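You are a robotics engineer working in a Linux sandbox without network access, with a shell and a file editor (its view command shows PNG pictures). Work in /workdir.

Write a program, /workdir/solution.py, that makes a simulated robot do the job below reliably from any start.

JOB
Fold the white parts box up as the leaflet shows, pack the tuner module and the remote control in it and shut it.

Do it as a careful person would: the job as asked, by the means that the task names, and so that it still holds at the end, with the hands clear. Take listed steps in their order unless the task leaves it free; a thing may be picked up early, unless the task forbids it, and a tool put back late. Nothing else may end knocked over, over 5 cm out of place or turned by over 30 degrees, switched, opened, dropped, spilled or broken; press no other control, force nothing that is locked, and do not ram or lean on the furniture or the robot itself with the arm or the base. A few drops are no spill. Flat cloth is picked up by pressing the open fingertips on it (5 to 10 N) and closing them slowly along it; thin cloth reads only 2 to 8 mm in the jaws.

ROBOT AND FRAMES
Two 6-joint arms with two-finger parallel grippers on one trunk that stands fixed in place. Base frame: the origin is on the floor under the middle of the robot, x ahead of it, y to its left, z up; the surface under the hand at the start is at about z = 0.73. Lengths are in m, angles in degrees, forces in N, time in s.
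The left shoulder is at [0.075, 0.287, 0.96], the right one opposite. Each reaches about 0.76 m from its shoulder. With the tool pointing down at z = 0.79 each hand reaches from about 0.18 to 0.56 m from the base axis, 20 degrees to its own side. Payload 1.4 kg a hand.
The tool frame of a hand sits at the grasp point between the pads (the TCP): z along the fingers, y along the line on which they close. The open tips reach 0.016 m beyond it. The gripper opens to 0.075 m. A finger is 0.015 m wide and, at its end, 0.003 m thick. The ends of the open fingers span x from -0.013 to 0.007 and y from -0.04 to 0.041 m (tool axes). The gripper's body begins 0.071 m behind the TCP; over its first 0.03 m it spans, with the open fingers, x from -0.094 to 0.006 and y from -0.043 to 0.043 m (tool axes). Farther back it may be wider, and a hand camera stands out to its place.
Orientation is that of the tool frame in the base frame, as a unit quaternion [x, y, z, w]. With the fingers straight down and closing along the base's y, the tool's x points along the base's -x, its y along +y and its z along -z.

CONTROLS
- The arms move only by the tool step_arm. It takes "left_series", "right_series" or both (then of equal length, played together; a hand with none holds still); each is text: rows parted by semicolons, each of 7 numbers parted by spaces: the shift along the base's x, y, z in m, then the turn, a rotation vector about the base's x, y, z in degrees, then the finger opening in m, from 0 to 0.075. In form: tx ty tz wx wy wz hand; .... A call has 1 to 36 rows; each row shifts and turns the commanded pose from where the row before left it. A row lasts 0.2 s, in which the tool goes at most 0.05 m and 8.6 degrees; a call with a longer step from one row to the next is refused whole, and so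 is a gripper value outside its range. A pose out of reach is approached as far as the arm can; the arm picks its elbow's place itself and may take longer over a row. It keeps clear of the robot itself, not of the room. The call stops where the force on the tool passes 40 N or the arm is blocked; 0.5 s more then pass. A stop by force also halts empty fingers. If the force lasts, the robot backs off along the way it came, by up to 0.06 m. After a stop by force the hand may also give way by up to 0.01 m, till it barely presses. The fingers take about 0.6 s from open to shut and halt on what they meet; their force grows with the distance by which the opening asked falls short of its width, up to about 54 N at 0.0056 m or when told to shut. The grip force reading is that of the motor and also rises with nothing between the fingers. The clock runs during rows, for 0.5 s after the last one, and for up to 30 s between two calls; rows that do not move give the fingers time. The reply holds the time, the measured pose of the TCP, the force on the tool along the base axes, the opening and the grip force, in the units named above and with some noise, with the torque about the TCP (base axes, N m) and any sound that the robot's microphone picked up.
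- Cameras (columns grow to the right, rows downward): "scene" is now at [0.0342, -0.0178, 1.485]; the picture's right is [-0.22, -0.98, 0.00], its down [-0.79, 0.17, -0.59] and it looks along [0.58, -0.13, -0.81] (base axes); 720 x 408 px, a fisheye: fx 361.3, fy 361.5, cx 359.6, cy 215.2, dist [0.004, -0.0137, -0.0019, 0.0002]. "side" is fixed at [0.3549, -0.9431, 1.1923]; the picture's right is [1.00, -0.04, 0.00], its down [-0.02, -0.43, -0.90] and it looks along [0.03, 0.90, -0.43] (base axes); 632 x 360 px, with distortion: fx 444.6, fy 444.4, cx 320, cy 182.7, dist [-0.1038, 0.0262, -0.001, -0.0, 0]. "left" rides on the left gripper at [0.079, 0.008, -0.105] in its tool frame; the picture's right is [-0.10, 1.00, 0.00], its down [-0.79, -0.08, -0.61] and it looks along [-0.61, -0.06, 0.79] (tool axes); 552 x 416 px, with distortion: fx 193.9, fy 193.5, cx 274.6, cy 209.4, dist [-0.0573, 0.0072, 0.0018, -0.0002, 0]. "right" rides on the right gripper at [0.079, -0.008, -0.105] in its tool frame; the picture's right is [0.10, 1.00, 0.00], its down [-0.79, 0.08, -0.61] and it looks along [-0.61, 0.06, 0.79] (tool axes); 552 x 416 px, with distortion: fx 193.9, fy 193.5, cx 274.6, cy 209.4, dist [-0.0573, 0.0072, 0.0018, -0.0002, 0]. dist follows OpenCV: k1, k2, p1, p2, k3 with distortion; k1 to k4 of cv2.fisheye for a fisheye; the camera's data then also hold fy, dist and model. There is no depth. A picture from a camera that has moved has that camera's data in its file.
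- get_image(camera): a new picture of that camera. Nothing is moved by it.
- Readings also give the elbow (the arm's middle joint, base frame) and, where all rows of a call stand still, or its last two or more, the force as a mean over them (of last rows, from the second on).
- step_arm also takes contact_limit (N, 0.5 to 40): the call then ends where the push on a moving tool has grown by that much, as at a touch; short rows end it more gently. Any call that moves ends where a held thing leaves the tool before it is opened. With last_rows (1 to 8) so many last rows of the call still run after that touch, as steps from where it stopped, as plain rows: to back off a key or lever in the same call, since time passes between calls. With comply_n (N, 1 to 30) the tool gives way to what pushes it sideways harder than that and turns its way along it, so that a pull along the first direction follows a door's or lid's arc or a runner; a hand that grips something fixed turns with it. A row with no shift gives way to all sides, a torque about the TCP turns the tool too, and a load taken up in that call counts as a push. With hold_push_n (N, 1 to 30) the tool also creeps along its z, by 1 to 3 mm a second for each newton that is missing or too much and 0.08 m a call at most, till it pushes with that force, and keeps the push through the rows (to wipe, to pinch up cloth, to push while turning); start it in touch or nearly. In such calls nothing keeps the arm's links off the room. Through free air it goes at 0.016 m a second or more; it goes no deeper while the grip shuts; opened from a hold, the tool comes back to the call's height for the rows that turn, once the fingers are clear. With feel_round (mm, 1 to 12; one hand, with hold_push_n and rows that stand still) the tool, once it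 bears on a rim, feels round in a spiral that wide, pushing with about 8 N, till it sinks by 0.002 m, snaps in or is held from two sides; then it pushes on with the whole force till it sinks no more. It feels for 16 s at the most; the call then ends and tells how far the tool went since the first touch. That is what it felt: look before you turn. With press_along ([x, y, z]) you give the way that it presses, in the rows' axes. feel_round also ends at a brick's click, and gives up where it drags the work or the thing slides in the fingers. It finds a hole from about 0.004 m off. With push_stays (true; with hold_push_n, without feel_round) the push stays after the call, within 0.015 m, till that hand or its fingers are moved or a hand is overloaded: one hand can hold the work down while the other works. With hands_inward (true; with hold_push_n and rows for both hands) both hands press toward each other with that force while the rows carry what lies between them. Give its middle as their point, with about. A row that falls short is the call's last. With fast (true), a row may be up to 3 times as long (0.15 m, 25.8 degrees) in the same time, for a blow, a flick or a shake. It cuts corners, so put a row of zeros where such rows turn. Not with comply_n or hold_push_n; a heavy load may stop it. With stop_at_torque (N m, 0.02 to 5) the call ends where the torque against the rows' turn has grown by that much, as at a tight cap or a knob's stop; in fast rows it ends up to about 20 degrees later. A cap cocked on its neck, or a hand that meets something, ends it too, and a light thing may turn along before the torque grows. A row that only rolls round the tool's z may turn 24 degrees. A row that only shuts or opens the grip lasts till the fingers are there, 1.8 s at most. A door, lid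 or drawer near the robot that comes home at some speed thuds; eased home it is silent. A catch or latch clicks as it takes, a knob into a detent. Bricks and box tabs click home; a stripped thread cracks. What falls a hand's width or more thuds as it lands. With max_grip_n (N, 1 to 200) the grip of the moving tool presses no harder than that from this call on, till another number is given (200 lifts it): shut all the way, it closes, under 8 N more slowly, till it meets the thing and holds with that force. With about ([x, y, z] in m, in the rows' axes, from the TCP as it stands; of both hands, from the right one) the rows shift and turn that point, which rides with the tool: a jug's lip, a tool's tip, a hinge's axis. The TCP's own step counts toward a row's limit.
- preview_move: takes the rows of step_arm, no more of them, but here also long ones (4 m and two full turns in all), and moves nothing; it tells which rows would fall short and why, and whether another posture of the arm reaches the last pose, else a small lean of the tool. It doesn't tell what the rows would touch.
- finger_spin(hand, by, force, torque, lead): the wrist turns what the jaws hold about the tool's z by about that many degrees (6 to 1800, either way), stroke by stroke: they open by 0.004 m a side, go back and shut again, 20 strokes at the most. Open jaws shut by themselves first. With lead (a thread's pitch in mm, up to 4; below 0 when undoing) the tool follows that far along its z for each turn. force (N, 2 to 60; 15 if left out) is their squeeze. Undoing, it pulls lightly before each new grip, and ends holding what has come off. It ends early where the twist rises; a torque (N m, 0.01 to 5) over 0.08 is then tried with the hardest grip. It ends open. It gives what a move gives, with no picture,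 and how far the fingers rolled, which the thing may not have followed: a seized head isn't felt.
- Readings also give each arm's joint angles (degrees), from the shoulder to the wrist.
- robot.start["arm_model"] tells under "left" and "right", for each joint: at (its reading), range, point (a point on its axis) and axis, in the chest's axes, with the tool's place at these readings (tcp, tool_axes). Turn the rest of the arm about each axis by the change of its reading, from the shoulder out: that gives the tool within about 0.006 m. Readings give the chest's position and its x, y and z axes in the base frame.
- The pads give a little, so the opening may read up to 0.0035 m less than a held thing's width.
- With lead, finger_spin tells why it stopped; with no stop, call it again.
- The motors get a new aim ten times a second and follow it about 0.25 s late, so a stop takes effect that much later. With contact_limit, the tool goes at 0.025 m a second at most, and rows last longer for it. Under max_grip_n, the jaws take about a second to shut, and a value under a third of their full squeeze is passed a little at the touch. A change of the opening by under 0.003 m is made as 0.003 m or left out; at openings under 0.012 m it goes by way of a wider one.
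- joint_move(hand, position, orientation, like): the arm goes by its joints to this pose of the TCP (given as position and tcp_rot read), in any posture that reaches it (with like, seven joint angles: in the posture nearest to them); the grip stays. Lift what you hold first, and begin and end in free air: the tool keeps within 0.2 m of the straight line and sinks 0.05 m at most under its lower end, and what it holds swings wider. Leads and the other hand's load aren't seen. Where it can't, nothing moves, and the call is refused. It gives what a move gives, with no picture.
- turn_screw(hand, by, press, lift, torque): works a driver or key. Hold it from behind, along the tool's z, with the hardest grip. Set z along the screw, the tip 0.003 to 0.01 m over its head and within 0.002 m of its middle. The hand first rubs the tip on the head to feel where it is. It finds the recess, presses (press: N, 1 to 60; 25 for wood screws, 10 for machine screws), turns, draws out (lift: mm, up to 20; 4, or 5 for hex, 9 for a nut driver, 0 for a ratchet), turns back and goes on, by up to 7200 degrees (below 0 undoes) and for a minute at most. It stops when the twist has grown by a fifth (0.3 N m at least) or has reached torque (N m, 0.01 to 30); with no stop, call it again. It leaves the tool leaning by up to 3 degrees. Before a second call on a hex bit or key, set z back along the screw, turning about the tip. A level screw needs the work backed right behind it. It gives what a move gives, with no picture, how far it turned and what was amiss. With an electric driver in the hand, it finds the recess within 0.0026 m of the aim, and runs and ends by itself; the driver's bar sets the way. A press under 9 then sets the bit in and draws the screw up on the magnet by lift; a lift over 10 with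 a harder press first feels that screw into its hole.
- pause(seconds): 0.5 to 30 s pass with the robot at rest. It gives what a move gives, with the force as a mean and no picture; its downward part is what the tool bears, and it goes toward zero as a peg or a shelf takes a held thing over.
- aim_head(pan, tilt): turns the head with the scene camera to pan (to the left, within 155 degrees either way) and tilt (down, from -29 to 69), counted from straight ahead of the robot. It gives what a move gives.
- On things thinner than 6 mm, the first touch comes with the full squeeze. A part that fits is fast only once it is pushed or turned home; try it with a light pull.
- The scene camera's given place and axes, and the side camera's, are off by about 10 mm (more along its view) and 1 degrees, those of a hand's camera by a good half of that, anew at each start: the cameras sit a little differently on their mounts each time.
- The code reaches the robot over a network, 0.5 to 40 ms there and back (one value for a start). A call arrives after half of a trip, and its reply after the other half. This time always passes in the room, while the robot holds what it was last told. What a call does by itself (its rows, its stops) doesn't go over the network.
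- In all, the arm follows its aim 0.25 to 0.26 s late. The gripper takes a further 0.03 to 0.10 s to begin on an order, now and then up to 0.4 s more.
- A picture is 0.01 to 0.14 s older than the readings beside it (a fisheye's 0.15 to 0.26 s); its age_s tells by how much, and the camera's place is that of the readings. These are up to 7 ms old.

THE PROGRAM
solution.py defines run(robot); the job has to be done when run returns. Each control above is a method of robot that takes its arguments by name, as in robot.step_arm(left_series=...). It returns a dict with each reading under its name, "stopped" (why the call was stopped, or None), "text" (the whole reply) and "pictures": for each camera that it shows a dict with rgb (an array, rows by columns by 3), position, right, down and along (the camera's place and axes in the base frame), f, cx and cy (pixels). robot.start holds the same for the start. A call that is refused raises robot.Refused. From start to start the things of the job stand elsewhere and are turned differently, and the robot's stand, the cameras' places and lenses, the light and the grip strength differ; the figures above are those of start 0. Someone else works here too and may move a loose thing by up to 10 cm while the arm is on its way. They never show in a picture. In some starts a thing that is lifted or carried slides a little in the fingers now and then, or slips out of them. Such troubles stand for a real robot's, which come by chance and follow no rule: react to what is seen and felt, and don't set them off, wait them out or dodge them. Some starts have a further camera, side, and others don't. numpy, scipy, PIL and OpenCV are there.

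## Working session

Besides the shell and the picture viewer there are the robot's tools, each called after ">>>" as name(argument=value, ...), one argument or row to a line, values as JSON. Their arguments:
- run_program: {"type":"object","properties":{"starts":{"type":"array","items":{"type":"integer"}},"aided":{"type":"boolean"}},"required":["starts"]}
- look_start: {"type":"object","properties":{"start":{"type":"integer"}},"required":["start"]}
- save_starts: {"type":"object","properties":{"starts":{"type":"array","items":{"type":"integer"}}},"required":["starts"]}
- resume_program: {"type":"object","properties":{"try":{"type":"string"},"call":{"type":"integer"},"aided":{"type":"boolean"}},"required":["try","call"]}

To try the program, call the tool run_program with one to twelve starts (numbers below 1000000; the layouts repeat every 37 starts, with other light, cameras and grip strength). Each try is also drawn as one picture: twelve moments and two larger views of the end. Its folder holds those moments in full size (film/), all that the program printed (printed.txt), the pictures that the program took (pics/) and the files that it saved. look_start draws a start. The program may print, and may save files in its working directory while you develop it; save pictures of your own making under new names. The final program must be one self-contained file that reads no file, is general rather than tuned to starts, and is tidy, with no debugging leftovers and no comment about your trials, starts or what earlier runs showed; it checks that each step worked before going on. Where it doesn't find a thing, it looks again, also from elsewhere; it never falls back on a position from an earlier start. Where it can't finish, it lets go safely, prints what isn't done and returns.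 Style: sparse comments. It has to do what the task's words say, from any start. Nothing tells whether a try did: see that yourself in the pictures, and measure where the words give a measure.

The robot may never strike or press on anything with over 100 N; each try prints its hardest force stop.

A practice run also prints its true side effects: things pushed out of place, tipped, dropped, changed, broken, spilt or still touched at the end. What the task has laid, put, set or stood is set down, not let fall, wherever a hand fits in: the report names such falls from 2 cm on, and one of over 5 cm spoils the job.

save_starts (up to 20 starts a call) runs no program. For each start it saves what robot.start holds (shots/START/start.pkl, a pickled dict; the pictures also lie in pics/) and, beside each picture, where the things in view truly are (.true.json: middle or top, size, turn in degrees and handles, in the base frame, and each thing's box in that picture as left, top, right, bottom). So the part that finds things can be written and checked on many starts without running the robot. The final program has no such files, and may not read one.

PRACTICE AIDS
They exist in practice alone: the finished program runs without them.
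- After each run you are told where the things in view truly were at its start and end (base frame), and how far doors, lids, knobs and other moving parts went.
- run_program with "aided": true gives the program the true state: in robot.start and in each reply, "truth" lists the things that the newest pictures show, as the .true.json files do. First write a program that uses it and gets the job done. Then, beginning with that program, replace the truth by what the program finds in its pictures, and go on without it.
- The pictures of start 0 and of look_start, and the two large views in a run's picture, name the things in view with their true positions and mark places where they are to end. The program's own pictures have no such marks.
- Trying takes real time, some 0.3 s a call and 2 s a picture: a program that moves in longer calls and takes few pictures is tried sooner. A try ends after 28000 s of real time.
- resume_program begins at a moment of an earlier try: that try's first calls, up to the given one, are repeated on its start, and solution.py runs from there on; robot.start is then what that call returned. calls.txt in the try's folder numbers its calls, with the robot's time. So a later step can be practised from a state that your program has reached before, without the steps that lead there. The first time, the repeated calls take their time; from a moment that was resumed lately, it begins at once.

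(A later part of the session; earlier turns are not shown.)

```bash
cd /workdir; ls; wc -l src/*; cat src/f_fold.py
```

```text
__pycache__
dev
exp
pics
runs
shots
solution.py
src
start0
tools
view
   160 src/a_arm.py
   125 src/b_box.py
   322 src/c_see.py
   121 src/cb_table.py
   268 src/d_rig.py
   100 src/e_plan.py
   205 src/f_fold.py
   194 src/g_walls.py
   166 src/h_pack.py
   202 src/i_lid.py
   164 src/j_place.py
   150 src/k_job.py
   105 src/z_debug.py
  2282 total


# ---------------------------------------------------------------- folding with one hand

class Edge:
    """A panel with a free edge: its crease's middle, the way out from there, its width, places to take it."""

    def __init__(self, middle, out, width, places):
        self.middle, self.out, self.width, self.places = vec(*middle, 0), out, width, places
        self.along = np.cross(Z, out)


EDGES = {'top': Edge((0, -129.6), -Y, 63.4, (0, -15, 15)), 'flap': Edge((0, 262.6), Y, 49.6, (0, -40, 40)),
         'right side': Edge((96.5, 0), X, 58.2, (0, -45, 45)), 'left side': Edge((-96.5, 0), -X, 58.2, (0, -45, 45)),
         'right wing': Edge((92, 213), X, 50.1, (0, -10, 10)), 'left wing': Edge((-92, 213), -X, 50.1, (0, -10, 10))}
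BENDS = {'side': (55, 90), 'wing': (55, 90), 'top': (10, 17), 'flap': (42, 55)}
LEAN = 45.0
KEPT = 0.49, 0.6
CREEP = 0.025


def pinching(box, edge, key, inset, lean=-2.5, opening=OPEN, push=0.0, torque=0.0, height=CARD, squeeze=0.0):
    """One fingertip on the parent panel, so far inside the crease, with the hand leaning inward."""
    place, side, pitch = key
    along = box.way(*edge.along)
    camera = azimuth(along * side)
    R = rot(-along * lean) @ attitude(camera, camera, pitch)
    tip = TIP + (6 * np.sign(pitch), -np.sign(R[:, 1] @ box.way(*edge.out)) * opening / 2, 0)
    spot = box.point(*(edge.middle + edge.along * place - edge.out * inset + Z * height))
    return Way(spot, R, tip, opening - squeeze, -Z * push, -along * torque)


def plan_fold(rig, box, name):
    edge, card, options = EDGES[name], box.standing(family(name)), []
    states = [(12, -2.5, OPEN, 22, -500), (12, 25, 60, 19, 250), (15, LEAN, 60, 19, 250), (25, LEAN, 20, 19, 250)]
    for hand, *key in itertools.product(HANDS, edge.places, (1, -1), (-25, -12, 0, 12, 25)):
        ways = [pinching(box, edge, key, *state) for state in states[:2 if name == 'top' else 4]]
        options.append(Option(rig, hand, key, ways, card, abs(key[2]) / 33 + abs(key[0]) / 66, ways[1:]))
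    return best(options)


def angle_of(box, name):
    return box.angles[name] + box.angles['inner'] * (name == 'top') + box.angles['back'] * (name == 'lid')


def expect_fold(rig, name, angle, sigma):
    if name == 'top':
        rig.belief.expect('top', angle / 2, 3)
        rig.belief.expect('inner', angle / 2, sigma)
    else:
        rig.belief.expect(name, angle, sigma)
    rig.belief.doubt(SLOTS['box'], (4, 4, 1.5))


def inset_for(edge, angle):
    return min(69 - edge.width * cos(angle) - CARD * sin(angle), 0.85 * edge.width)


def dwell(angle, top, aim):
    """How long to hold a crease at the top angle for it to creep to its aim, rather too briefly."""
    left = angle + 4 if angle > 0.42 * top else max(min(top * KEPT[1], top - 25), angle)
    return float(np.clip((aim - left) / ((top - left) * CREEP), 0, 2 if top < aim + 10 else 12))


def pinch(rig, hand, name, key, aim, most):
    """Pins the parent panel with one finger and bends the panel up with the other."""
    box, edge = rig.box, EDGES[name]
    angle, width = angle_of(box, name), edge.width
    inset = inset_for(edge, angle)

    def way(*state, **more):
        return pinching(box, edge, key, inset, *state, **more)

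    def opening(lean, angle):
        if angle < 90 + lean:
            return inset * cos(lean) + width * cos(angle - lean) + 1.5
        return (inset * sin(angle) + CARD) / sin(angle - lean)

    def carried(lean):
        """The panel's angle while its edge sticks to the outer pad."""
        return lean + np.degrees(np.arcsin(min((width * sin(angle) + inset * sin(lean)) / width, 1))) - 0.001

    first, torque = (-2.5, -500) if angle < 8 else (0, 0)
    slides = carried(most) > most + 50
    if slides:
        top = min(aim / KEPT[1], 90 + most + np.degrees(np.arcsin(inset * cos(most) / width)), 165)
        end = opening(most, top)
    else:
        top, end = carried(most), opening(most, carried(most)) - 4
    wait = dwell(angle, top, aim) if most < LEAN else 0
    bite = 7 if angle < 8 else 5
    rows = [way(first, height=z) for z in (5, 3, 2)]
    rows += [way(first, OPEN, 22 * t, torque * t) for t in np.linspace(0.2, 1, 5)]
    rig.play({hand: rows}, max_grip_n=16 if angle < 25 else 13)
    rows = [way(first, opening(0, carried(0)), 22, torque, squeeze=bite)] * 4
    for lean in np.linspace(first, most, int((most - first) / 7) + 2)[1:]:
        span = max(opening(lean, carried(lean)), end)
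        squeeze = min(bite + 2, span - end + 5 * (not slides)) + 3 * (name == 'top' and lean > most / 2)
        rows.append(way(lean, span, 20, 250, squeeze=squeeze))
    if slides:
        rows += [way(most, g, 20, 250, squeeze=min(bite, g - end)) for g in np.linspace(span, end, 8)[1:]]
    rows += [rows[-1]] * (1 + int(wait * 5))
    back = [(most, end + 10, 16), (most, end + 22, 13), (most - 7, end + 35, 11), (most - 14, end + 48, 9), (most - 21, OPEN, 7)]
    rows += [way(lean, min(g, OPEN), push) for lean, g, push in back]
    rows += through(rows[-1], way(12, OPEN, 3), way(5, height=6))
    if rig.attempt({hand: rows})[0]:
        here = rig.arms[hand].way.at(rows[0].tip * (1, rig.arms[hand].width / rows[0].opening, 1))
        rig.play({hand: [here.but(opening=g, tip=here.tip * (1, g / here.opening, 1))
                         for g in np.linspace(here.opening + 10, OPEN, 4)]})
    rig.go(hand, way(height=14), way(height=70), way(height=75).moved(box.way(*edge.out) * -40 * (top > 110)), max_grip_n=200)
    note(rig, hand, 'pinch from %.0f inset %.0f top %.0f end %.0f wait %.1f' % (angle, inset, top, end, wait))  #D
    expect_fold(rig, name, min(max(min(top - 17, top * KEPT[0]), angle) + wait * (top - angle) * CREEP, aim), 12)


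def fold(rig, name, worker):
    """Bends a panel, pinch by pinch, till it stays at its least angle."""
    edge, hand, key, (least, aim) = EDGES[name], worker.hand, worker.key, BENDS[name.split()[-1]]

    def hover(height):
        return pinching(rig.box, edge, key, inset_for(edge, angle_of(rig.box, name)), height=height)
    rig.park(other(hand))
    rig.approach(hand, hover(75))
    angles = [-9, -9, -9]
    while True:
        angles.append(angle_of(rig.box, name))
        if angles[-1] >= least:
            return
        if angles[-1] < angles[-4] + 2:
            raise Trouble(f'the {name} bends no further')
        rig.go(hand, hover(70), hover(14))
        rig.look(hand, name if name != 'top' else None)
        rig.go(hand, hover(8))
        pinch(rig, hand, name, key, aim, LEAN if aim > 30 else 28)
        rig.look(hand)


# ---------------------------------------------------------------- folding with two hands

STIFF = 0.014
HOLDS = {'side': [(-55, y) for y in (0, -50, 50)] + [(x, y) for y in (-100, 100, -160, 160) for x in (-50, 0)],
         'wing': [(x, y) for y in (240, 195, 150, 100) for x in (-60, 0)]}
CREASING = {'side': (149, 13), 'wing': (166, 0)}


def pressing(box, name, key, angle, off=0.0, load=0.0, weight=0.0):
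    """Shut fingers against a panel at this angle: on its edge while it is low, then on its outer face."""
    edge, (place, camera, lean, pitch) = EDGES[name], key
    out, along = box.way(*edge.out), box.way(*edge.along)
    R = rot(along * lean) @ rot(out * pitch) @ attitude(azimuth(-out) + camera)
    up, inward = out * cos(angle) + Z * sin(angle), Z * cos(angle) - out * sin(angle)
    rim = box.point(*(edge.middle + edge.along * place + Z * CARD / 2)) + up * edge.width - inward * (CARD / 2 + off)
    shank = max(angle, 90 - lean)
    spot = rim - (out * cos(shank) + Z * sin(shank)) * 11
    tip = TIP + np.clip(3 * (R.T @ (inward if angle > 90 else -out)), -1, 1) * (6, 3, 0)
    spring = STIFF * np.ptp(PANELS[name][3] @ edge.along[:2]) * (12 + 0.47 * angle) / (edge.width - 11)
    return Way(spot, R, tip, 0.0, inward * load * spring - (Z + out * 0.15) * weight)


def plan_press(rig, box, name):
    edge, card, workers, kind = EDGES[name], box.standing(family(name)), [], name.split()[-1]
    top, weight = CREASING[kind]
    for hand, *key in itertools.product(HANDS, edge.places, range(-135, 181, 45), (-10, 5), (0, -25, 25)):
        ways = [pressing(box, name, key, *state) for state in ((55, 12), (110, 0, 1), (top, 0, 1, weight))]
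        cost = (key[2] < 0) * (0.4 + (key[1] == 0)) + abs(key[3]) / 60 + abs(key[0]) / 300 + 0.4 * (abs(key[1]) > 90)
        workers.append(Option(rig, hand, key, ways, card, cost))
    swept = np.concatenate([box.folded({name: angle}).standing() for angle in (90, 130, top)])
    return with_holder(rig, box, workers, [(x * (edge.out[0] or 1), y, CARD) for x, y in HOLDS[kind]], swept)


def press_over(rig, name, worker, holder):
    """Pushes a panel over and holds it down till its crease has set, while the other hand holds the box."""
    hand, key, (top, weight) = worker.hand, worker.key, CREASING[name.split()[-1]]
    arm = rig.arms[hand]

    def way(*state):
        return pressing(rig.box, name, key, *state)
    rig.park(hand)
    hold(rig, holder)
    rig.approach(hand, way(min(rig.box.angles[name], 68), 14).moved(Z * 45))
    angle = min(rig.box.angles[name], 68)
    rows = through(arm.way, way(angle, 14).moved(Z * 12), way(angle, 12), way(angle))
    rows += [way(a, 0, min((a - angle) / 30, 1)) for a in np.linspace(angle, top - 9, 11)[1:]]
    rig.play({hand: rows + line(rows[-1], way(top, 0, 1, weight), 5)})
    # The crease goes soft under the load. Pressed too deep, a side wall bends its ears backward.
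    level, wait = arm.here().p[2], 7.0
    while weight and wait > 0.5 and arm.here().p[2] > level - 2.1:
        rig.call('pause', seconds=0.5)
        wait -= 0.5
    if weight:
        note(rig, hand, 'easing', wait)  #D
        rig.play({hand: [arm.here().but(force=arm.way.force / 2)]})
    rig.call('pause', seconds=wait)
    note(rig, hand, 'pressed')  #D
    rows = line(arm.way, way(top - 12, 0, 0.8), 5)
    rows += [way(a, 0, 0.8 * max(a - 100, 0) / (top - 112)) for a in np.linspace(top - 12, 75, 9)[1:]]
    rig.play({hand: rows + through(rows[-1], way(75, 5).moved(Z * 45))})
    note(rig, hand, 'up')  #D
    rig.belief.expect(name, 0.595 * top, 8)
    for child in family(name)[1:]:
        rig.belief.expect(child, -12, 14)
    rig.look(hand)
    rig.park(hand)
    release(rig, holder.hand)
    rig.belief.expect(name, rig.box.angles[name], 5)
    rig.look(holder.hand)
```

```bash
cd /workdir; cat src/g_walls.py; cat src/k_job.py
```

```text
# The least angle at which an ear has to stay, and how far it is bent for that.
EARS = {'front': (78, 150), 'back': (88, 167)}
EAR_GRIPS = [(-1, 30, 12, 0), (-1, 41, 3, 0), (-1, 41, 12, 0), (1, 30, 3, 0), (1, 30, 12, 0), (1, -12, 12, 0),
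             *itertools.product([1], (0, 15), (3, 12), (0, -20, 20))]


def corner(ear):
    return (1 if 'right' in ear else -1), (1 if 'back' in ear else -1)


def sweeping(box, ear, key, angle, slack=14.0, height=24.0, out=0.0, push=0.0):
    """One finger against an ear at this angle, the other outside the ear's side wall."""
    (s, t), (side, pitch, lean, twist) = corner(ear), key
    R = rot(box.way(0, s) * lean) @ attitude(azimuth(box.way(0, -t * side)) + twist, azimuth(box.way(0, t)), pitch)
    opening, normal = 6 + slack + 42 * sin(angle), vec(s * cos(angle), t * sin(angle), 0)
    tip = TIP + (6 * side, -np.sign(R[:, 1] @ box.way(s, 0)) * (opening / 2 + 3 * (angle < 90)), 0)
    spot = vec(s * (98 + out - 42 * sin(angle)), t * (68.3 + 42 * cos(angle)), height) + normal * CARD / 2
    return Way(box.point(*spot), R, tip, opening, box.way(*-normal * push))


def cracking(box, ear, key, angle, height=14.0, out=0.0, push=0.0):
    """The outer pad against the ear. Pushed any higher, the side wall tips in and the ear jams on the floor."""
    (s, t), way = corner(ear), sweeping(box, ear, key, angle, 0, height, out, push)
    opening = np.interp(angle, (-50, 0), (OPEN, 45))
    tip = TIP + (6 * key[0], np.sign(way.R[:, 1] @ box.way(s, 0)) * opening / 2, 0)
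    return way.moved(box.way(0, t * 6 * cos(angle))).but(opening=opening, tip=tip)


def righting(box, ear, key, out, height, push=0.0):
    """The outer finger against the ear's side wall."""
    (s, t), R = corner(ear), sweeping(box, ear, key, 90).R
    tip = TIP + (6 * key[0], np.sign(R[:, 1] @ box.way(s, 0)) * 20, 0)
    return Way(box.point(s * (98 + out), t * min(30, 36 - key[1] * 0.4), height), R, tip, 40.0, box.way(-s * push, 0))


def plan_ear(rig, box, ear):
    card, workers = box.standing(family(PANELS[ear][0])), []
    for hand, key in itertools.product(HANDS, EAR_GRIPS):
        side, pitch, lean, twist = key
        ways = [cracking(box, ear, key, -55, out=12), sweeping(box, ear, key, 0, 0, 55), cracking(box, ear, key, 60),
                sweeping(box, ear, key, 90, push=2), sweeping(box, ear, key, 160, 0)]
        ways += [righting(box, ear, key, -1, 42, 3.5)] * ('back' in ear)
        cost = abs(pitch - (8 if side > 0 else 35)) / 60 + 0.4 * (side < 0) + abs(lean - 6) / 50 + abs(twist) / 50
        workers.append(Option(rig, hand, key, ways, card, cost))
    return with_holder(rig, box, workers, [(0, -corner(ear)[1] * y, CARD) for y in (50, 100, 150)], box.standing())


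def right_wall(rig, hand, ear, key):
    """Pushes a side wall in till its ears stand on the floor. The crease's friction keeps it there."""
    way = functools.partial(righting, rig.box, ear, key)
    rig.go(hand, way(22, 85), way(22, 60), way(20, 42), way(10, 42, 1), way(3, 42, 2), way(0, 42, 3), way(-1, 42, 3.5))
    note(rig, hand, 'nudged')  #D
    rig.go(hand, way(0, 42, 1.5), way(3, 42), way(14, 42), way(14, 85))
    note(rig, hand, 'left')  #D
    rig.belief.expect(PANELS[ear][0], 89, 3)


def fold_ear(rig, ear, worker, holder):
    """Sweeps an ear round and squeezes it against its side wall, while the other hand holds the box."""
    hand, key, wall, (least, top) = worker.hand, worker.key, PANELS[ear][0], EARS[ear.split()[1]]

    def way(*state, **more):
        return sweeping(rig.box, ear, key, *state, **more)

    def astride(angle, *state):
        return cracking(rig.box, ear, key, angle, *state)

    def push(rows):
        rig.play({hand: rows})
        if norm(rig.arms[hand].here().p - rows[-1].p) > 22:
            raise Trouble(f'the {ear} jammed')
    rig.park(hand)
    hold(rig, holder)
    rig.approach(hand, astride(0, 85, -25))
    for k in range(4):
        angle = rig.box.angles[ear]
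        if k and angle >= least:
            break
        if angle < 30:
            start, low = np.clip(angle - 25, -110, -55), 7 + 7 * sin(max(key[1], 0))
            rows = through(rig.arms[hand].way, astride(start, 85, 12))
            rows += line(rows[-1], astride(start, low + 1, 12), 5)
            push(rows + [astride(a, low + max(a, 0) / 5, 12 * min(a, 0) / start, 2) for a in np.linspace(start, 70, 14)])
            note(rig, hand, 'cracked')  #D
            rig.belief.expect(ear, 35, 12)
            rig.go(hand, astride(45, 20), astride(35, 24, 8), astride(35, 80, 8))
        out, start = 24 * np.tan(np.radians(key[2])), np.clip(angle - 35, 0, 45)
        rows = through(rig.arms[hand].way, way(start, 0, 80, 10))
        rows += line(rows[-1], way(start, 0, 22, 10), 4)
        push(rows + [way(a, min(a / 6, 8), max(21 - a / 5, 12 + a / 10), push=2) for a in np.linspace(start, 110, 9)])
        note(rig, hand, 'swept')  #D
        rows = [way(110 + (top - 110) * t, 8 * min(1.2 - 1.2 * t, 1), out=out * t, push=2 * (1 - t)) for t in np.linspace(1 / 6, 1, 6)]
        rig.play({hand: rows + [rows[-1]] * 2})
        note(rig, hand, 'top')  #D
        rig.call('pause', seconds=8)
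        rows = [way(a, 3 + (top - a) / 10, out=out) for a in np.linspace(top, 60, 9)]
        above = way(55, 16, 85, out)
        rig.play({hand: rows + through(rows[-1], above, above.moved(rig.box.way(corner(ear)[0] * -35, 0)))})
        note(rig, hand, 'up')  #D
        rig.belief.expect(ear, 0.58 * top, 12)
        rig.belief.expect(wall, 83, 5)
        rig.look(hand)
    if min(rig.box.angles[name] for name in family(wall)) > 60:
        right_wall(rig, hand, ear, key)
    rig.park(hand)
    release(rig, holder.hand)


def nudging(box, panel, key, y, lean, opening=0.0, push=0.0, ahead=0.0, facing=1):
    """The leading fingertip on a panel's outer face, at this y of the flat blank, the hand leaning outward."""
    (place, side, pitch), k, inward = key, NAMES.index(panel), box.way(0, facing)
    camera = azimuth(box.way(side, 0))
    R = rot(np.cross(inward, Z) * lean) @ attitude(camera, camera, pitch)
    tip = TIP + (6 * np.sign(pitch), np.sign(R[:, 1] @ inward) * (opening / 2 + 1.5), 0)
    return Way(box.on(k, vec(place, y, 0)), R, tip, opening, box.R[k, :, 2] * push + inward * ahead)


NUDGES = list(itertools.product((0, -20, 20), (1, -1), (-25, -12, 0, 12, 25)))


def rolling(box, key, front, roll, reach, *state):
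    return nudging(box.folded({'front': front, 'top': roll / 2, 'inner': roll / 2}), 'inner', key, -136.4 - reach, *state)


def plan_roll(rig, box):
    states = [(0, 12, 70, 40), (15, 27, 46, 40, 0, 3), (90, 40, 42, 22, 70, 3), (90, 100, 38, 18, 62, 4, 1),
              (90, 180, 42, 0, 10, 0, 4)]
    card = box.standing(family('front') + ['right front ear', 'left front ear'])
    swept = np.concatenate([box.folded({'front': 90, 'top': a, 'inner': a}).standing() for a in (20, 45)])
    workers = [Option(rig, hand, key, [rolling(box, key, *state) for state in states], card, abs(key[0]) / 100 + abs(key[2]) / 60)
               for hand in HANDS for key in NUDGES]
    return with_holder(rig, box, workers, [(x, y, CARD) for y in (35, 20, 50) for x in (0, -40, 40)], swept)


def between(*states, count):
    """States that run evenly from each of these to the next."""
    return [state for a, b in zip(states, states[1:]) for state in np.linspace(a, b, count + 1)[1:]]


def rock_home(rig, hand, astride):
    """The tabs jam on the floor under a plain squeeze. Rocking the grip walks them to their slots."""
    def rocked(lean):
        return astride.but(R=rot(rig.box.way(lean, 0)) @ astride.R, opening=0.0, force=-Z * 4)
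    rig.heard = ''
    rig.play({hand: [rocked(0)] * 4}, max_grip_n=25)
    for k in range(12 if rig.arms[hand].width > 5 else 0):
        lean = 9 if rig.arms[hand].width > 15 else 7
        rig.go(hand, rocked(lean), rocked(-lean), rocked(0), max_grip_n=25 if k < 7 else 40)
        note(rig, hand, 'rocked')  #D
        if 'click' in rig.heard:
            break
    rig.go(hand, rocked(-6), rocked(0))
    free = astride.but(opening=30.0)
    rig.play({hand: [free] * 3 + line(free, free.moved(Z * 70), 4)}, max_grip_n=200)
    note(rig, hand, 'open')  #D
    return 'click' in rig.heard


def roll_front(rig, worker, holder):
    """Raises the front wall, rolls its top over the ears and squeezes the inner wall home."""
    hand, key = worker.hand, worker.key

    def way(*state):
        return rolling(rig.box, key, *state)

    def entry():
        box = rig.box
        spot = way(box.angles['front'], angle_of(box, 'top'), 56, 40).moved(box.way(0, -14, -12))
        return spot.moved(Z * max(TABLE + 6 - spot.p[2], 0))
    rig.park(hand)
    hold(rig, holder)
    rig.approach(hand, entry().moved(rig.box.way(0, -15, 60)))
    rig.go(hand, entry().moved(rig.box.way(0, -8, 10)), entry())
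    note(rig, hand, 'entry')  #D
    front, roll = rig.box.angles['front'], angle_of(rig.box, 'top')
    states = [(front, roll, 52, 40, 0, 0, 0), (max(front, 15), roll + 15, 48, 40, 0, 2, 0),
              (max(front, 45), roll + 22, 47, 35, 0, 2, 0), (max(front, 70), roll + 24, 46, 28, 35, 2, 0),
              (88, roll + 26, 46, 22, 70, 2.3, 0), (88, max(75, roll + 30), 44, 20, 72, 4, -1),
              (89, max(100, roll + 35), 44, 18, 66, 4.5, 0), (90, 122, 45, 12, 51, 4.5, 2), (90, 141, 44, 7, 38, 3, 3),
              (90, 153, 43, 3, 29, 1.5, 3), (90, 166, 41, 0, 18, 0, 2)]
    rig.go(hand, entry().moved(rig.box.way(0, 14)))
    rig.play({hand: [way(*state) for state in between(*states, count=5)]})
    note(rig, hand, 'rolled')  #D
    if not rock_home(rig, hand, way(90, 180, 42, 0, 10).at(TIP)):
        rig.belief.expect('front', 55, 20)
        expect_fold(rig, 'top', 100, 20)
        raise Trouble('the tabs of the front wall did not click home')
    for name, angle in (('front', 90), ('top', 82), ('inner', 98), ('right side', 89), ('left side', 89),
                        ('right front ear', 90), ('left front ear', 90)):
        rig.belief.expect(name, angle, 1)
    rig.park(hand)
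    release(rig, holder.hand)


# ---------------------------------------------------------------- the job

TRIES = 7


class Step:
    """Its planner and its moves, the angles that it usually leaves, the least sum of these that will do,
    the margin that it should have, and the step on which it builds."""

    def __init__(self, name, planner, moves, subject=(), usual=None, least=0, need=0.35, basis=None):
        self.name, self.planner, self.moves, self.subject = name, planner, moves, subject
        self.usual, self.least, self.need, self.basis = usual or {}, least, need, basis

    def plan(self, rig, box):
        return self.planner(rig, box, *self.subject)

    def progress(self, rig):
        return sum(rig.box.angles[name] for name in self.usual)

    def done(self, rig):
        return self.progress(rig) >= self.least if self.usual else self.subject[0].packed


def stages(first, things):
    """The leaflet's steps, in groups that can be done with the box at one place."""
    def raising_steps(name, usual, least):
        bend = Step(f'bend up the {name}', plan_fold, fold, [name], {name: 62}, 50)
        return [bend, Step(f'crease the {name}', plan_press, press_over, [name], {name: usual}, least, basis=bend)]
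    second = other(first)
    ears = [Step(f'fold in the {ear}', plan_ear, fold_ear, [ear], {ear: 90}, EARS[ear.split()[1]][0] - 2)
            for side in (first, second) for ear in family(side + ' side')[1:]]
    top = Step('bend the top of the front wall', plan_fold, fold, ['top'], {'top': 8, 'inner': 8}, 8)
    roll = Step('roll the front wall over the ears', plan_roll, roll_front, (), {'front': 90, 'top': 82, 'inner': 98}, 255, basis=top)
    return [raising_steps(first + ' side', 87, 77),
            [*raising_steps(second + ' side', 87, 77), *ears, top, roll],
            [*raising_steps(first + ' wing', 100, 88), *raising_steps(second + ' wing', 100, 88),
             Step('bend up the flap', plan_fold, fold, ['flap'], {'flap': 45}, 38)],
            [Step('lift the lid', plan_lift, lift_lid, (), {'back': 16, 'lid': 15}, 20, 0.3),
             Step('raise the back wall', plan_raise, raise_back, (), {'back': 46}, 34, 0.12)],
            [*(Step(f'pack the {thing.name}', plan_put, pack, [thing]) for thing in things),
             Step('shut the lid', plan_lid, shut_lid, (), {'back': 88, 'lid': 92}, 174)]]


def find_box(rig, efforts):
    for pan in (0, 15, -15):
        rig.stand_back(pan)
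        shot = rig.shot('scene')
        if rig.glance(shot, efforts, least=0.5):
            return shot
    raise Trouble('the box was not found')


def survey(rig, things):
    shot = find_box(rig, ANYWHERE)
    rig.park()
    for hand in HANDS:
        rig.glance(rig.shot(hand), least=0.55)
    rig.table = Table(rig.belief.camera(*shot[:3]), rig.box, shot[3])
    rig.belief.table = rig.table.edge, rig.table.foot
    note(rig, None, 'table', rig.belief.table)  #D
    for thing in things:
        if not sight(rig, thing, shot, vec(450, 0, TABLE), 680):
            locate(rig, thing)
        rig.table.single_out(thing)


def let_go(rig):
    """Sets down what is carried, takes the load off both hands and draws them clear, the holding one last."""
    if rig.carrying:
        (hand, way), rig.carrying = rig.carrying, None
        if rig.arms[hand].width > 12:
            rig.travel({hand: way.moved(Z * 30)})
            set_down(rig, hand, way, OPEN)
    for hand in sorted(HANDS, key=lambda hand: -rig.arms[hand].way.force[2]):
        arm = rig.arms[hand]
        here = arm.here().at(TIP).but(opening=min(arm.width + 20, OPEN) if arm.width > 1.5 else 0.0)
        for away in (-here.R[:, 2] * 80, Z * 80, Z * 30) if here.p[2] < rig.box.cloud()[:, 2].max() + 70 else ():
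            try:
                rig.play({hand: [here] * 3 + through(here, here.moved(Z * 5), here.moved(Z * 5 + away))}, max_grip_n=200)
                break
            except Trouble:
                here = arm.here().at(TIP)
        rig.rest(hand)
    rig.park()


def recover(rig, step):
    """Lets go, and sees afresh how things stand."""
    let_go(rig)
    # Ears are left to the hands' cameras, as the head's sees them edge on.
    for name in step.usual:
        rig.belief.expect(name, rig.box.angles[name], 5 if 'ear' in name else 25)
    *view, balls = find_box(rig, FAR)
    for name in step.usual:
        rig.belief.expect(name, rig.box.angles[name], 12 if 'ear' in name else 7)
    for thing in () if step.usual else step.subject:
        thing.packed = thing.lifted and thing.lies_in(rig.belief.camera(*view), rig.box, balls)
        if not thing.packed:
            locate(rig, thing)


def perform(rig, steps, eager):
    """Does the first of these steps, with other postures where it fails."""
    step, tried = steps[0], set()
    for k in range(TRIES + 1):
        try:
            if k:
                recover(rig, step)
            if tried and step.done(rig):
                return
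            if k < TRIES:
                if step.basis and step.progress(rig) < 0.8 * step.basis.least:
                    perform(rig, [step.basis, *steps], False)
                rig.failed = tried
                options = arrange(rig, steps, eager)
                tried.add((options[0].hand, options[0].key))
                step.moves(rig, *step.subject, *options)
                if step.done(rig):
                    return
                raise Trouble('it does not look done')
        except (Trouble, ValueError) as trouble:
            print(f'Trying again to {step.name}: {trouble}.')
    raise Trouble(f'it failed to {step.name}')


def run(robot):
    rig, left = Rig(robot), ['the whole job']
    rig = begin(robot)  #D
    things = [Thing('tuner module', 70, False, -17), Thing('remote control', 120, True, 33)]
    try:
        survey(rig, things)
        first = max(HANDS, key=lambda side: plan_fold(rig, rig.box, side + ' side')[1].worth)
        rig.first, rig.things = first, things  #D
        groups = stages(first, things)
        left = [step.name for group in groups for step in group]
        for group in groups:
            for k in range(len(group)):
                perform(rig, group[k:], k == 0 and group is not groups[0])
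                left.pop(0)
        rig.park()
        print('The box is folded, packed and shut.')
    except (Trouble, ValueError) as trouble:
        print(f'Stopped, as {trouble}. Not done: {", ".join(left)}.')
        try:
            let_go(rig)
        except Trouble as trouble:
            print(f'The hands may not be clear: {trouble}.')
    note(rig, None, 'END', {short(n): v for n, v in D.angles.items()}, 'real %.0f cpu %.0f' % (time.time() - D.t0, time.process_time()))  #D
```

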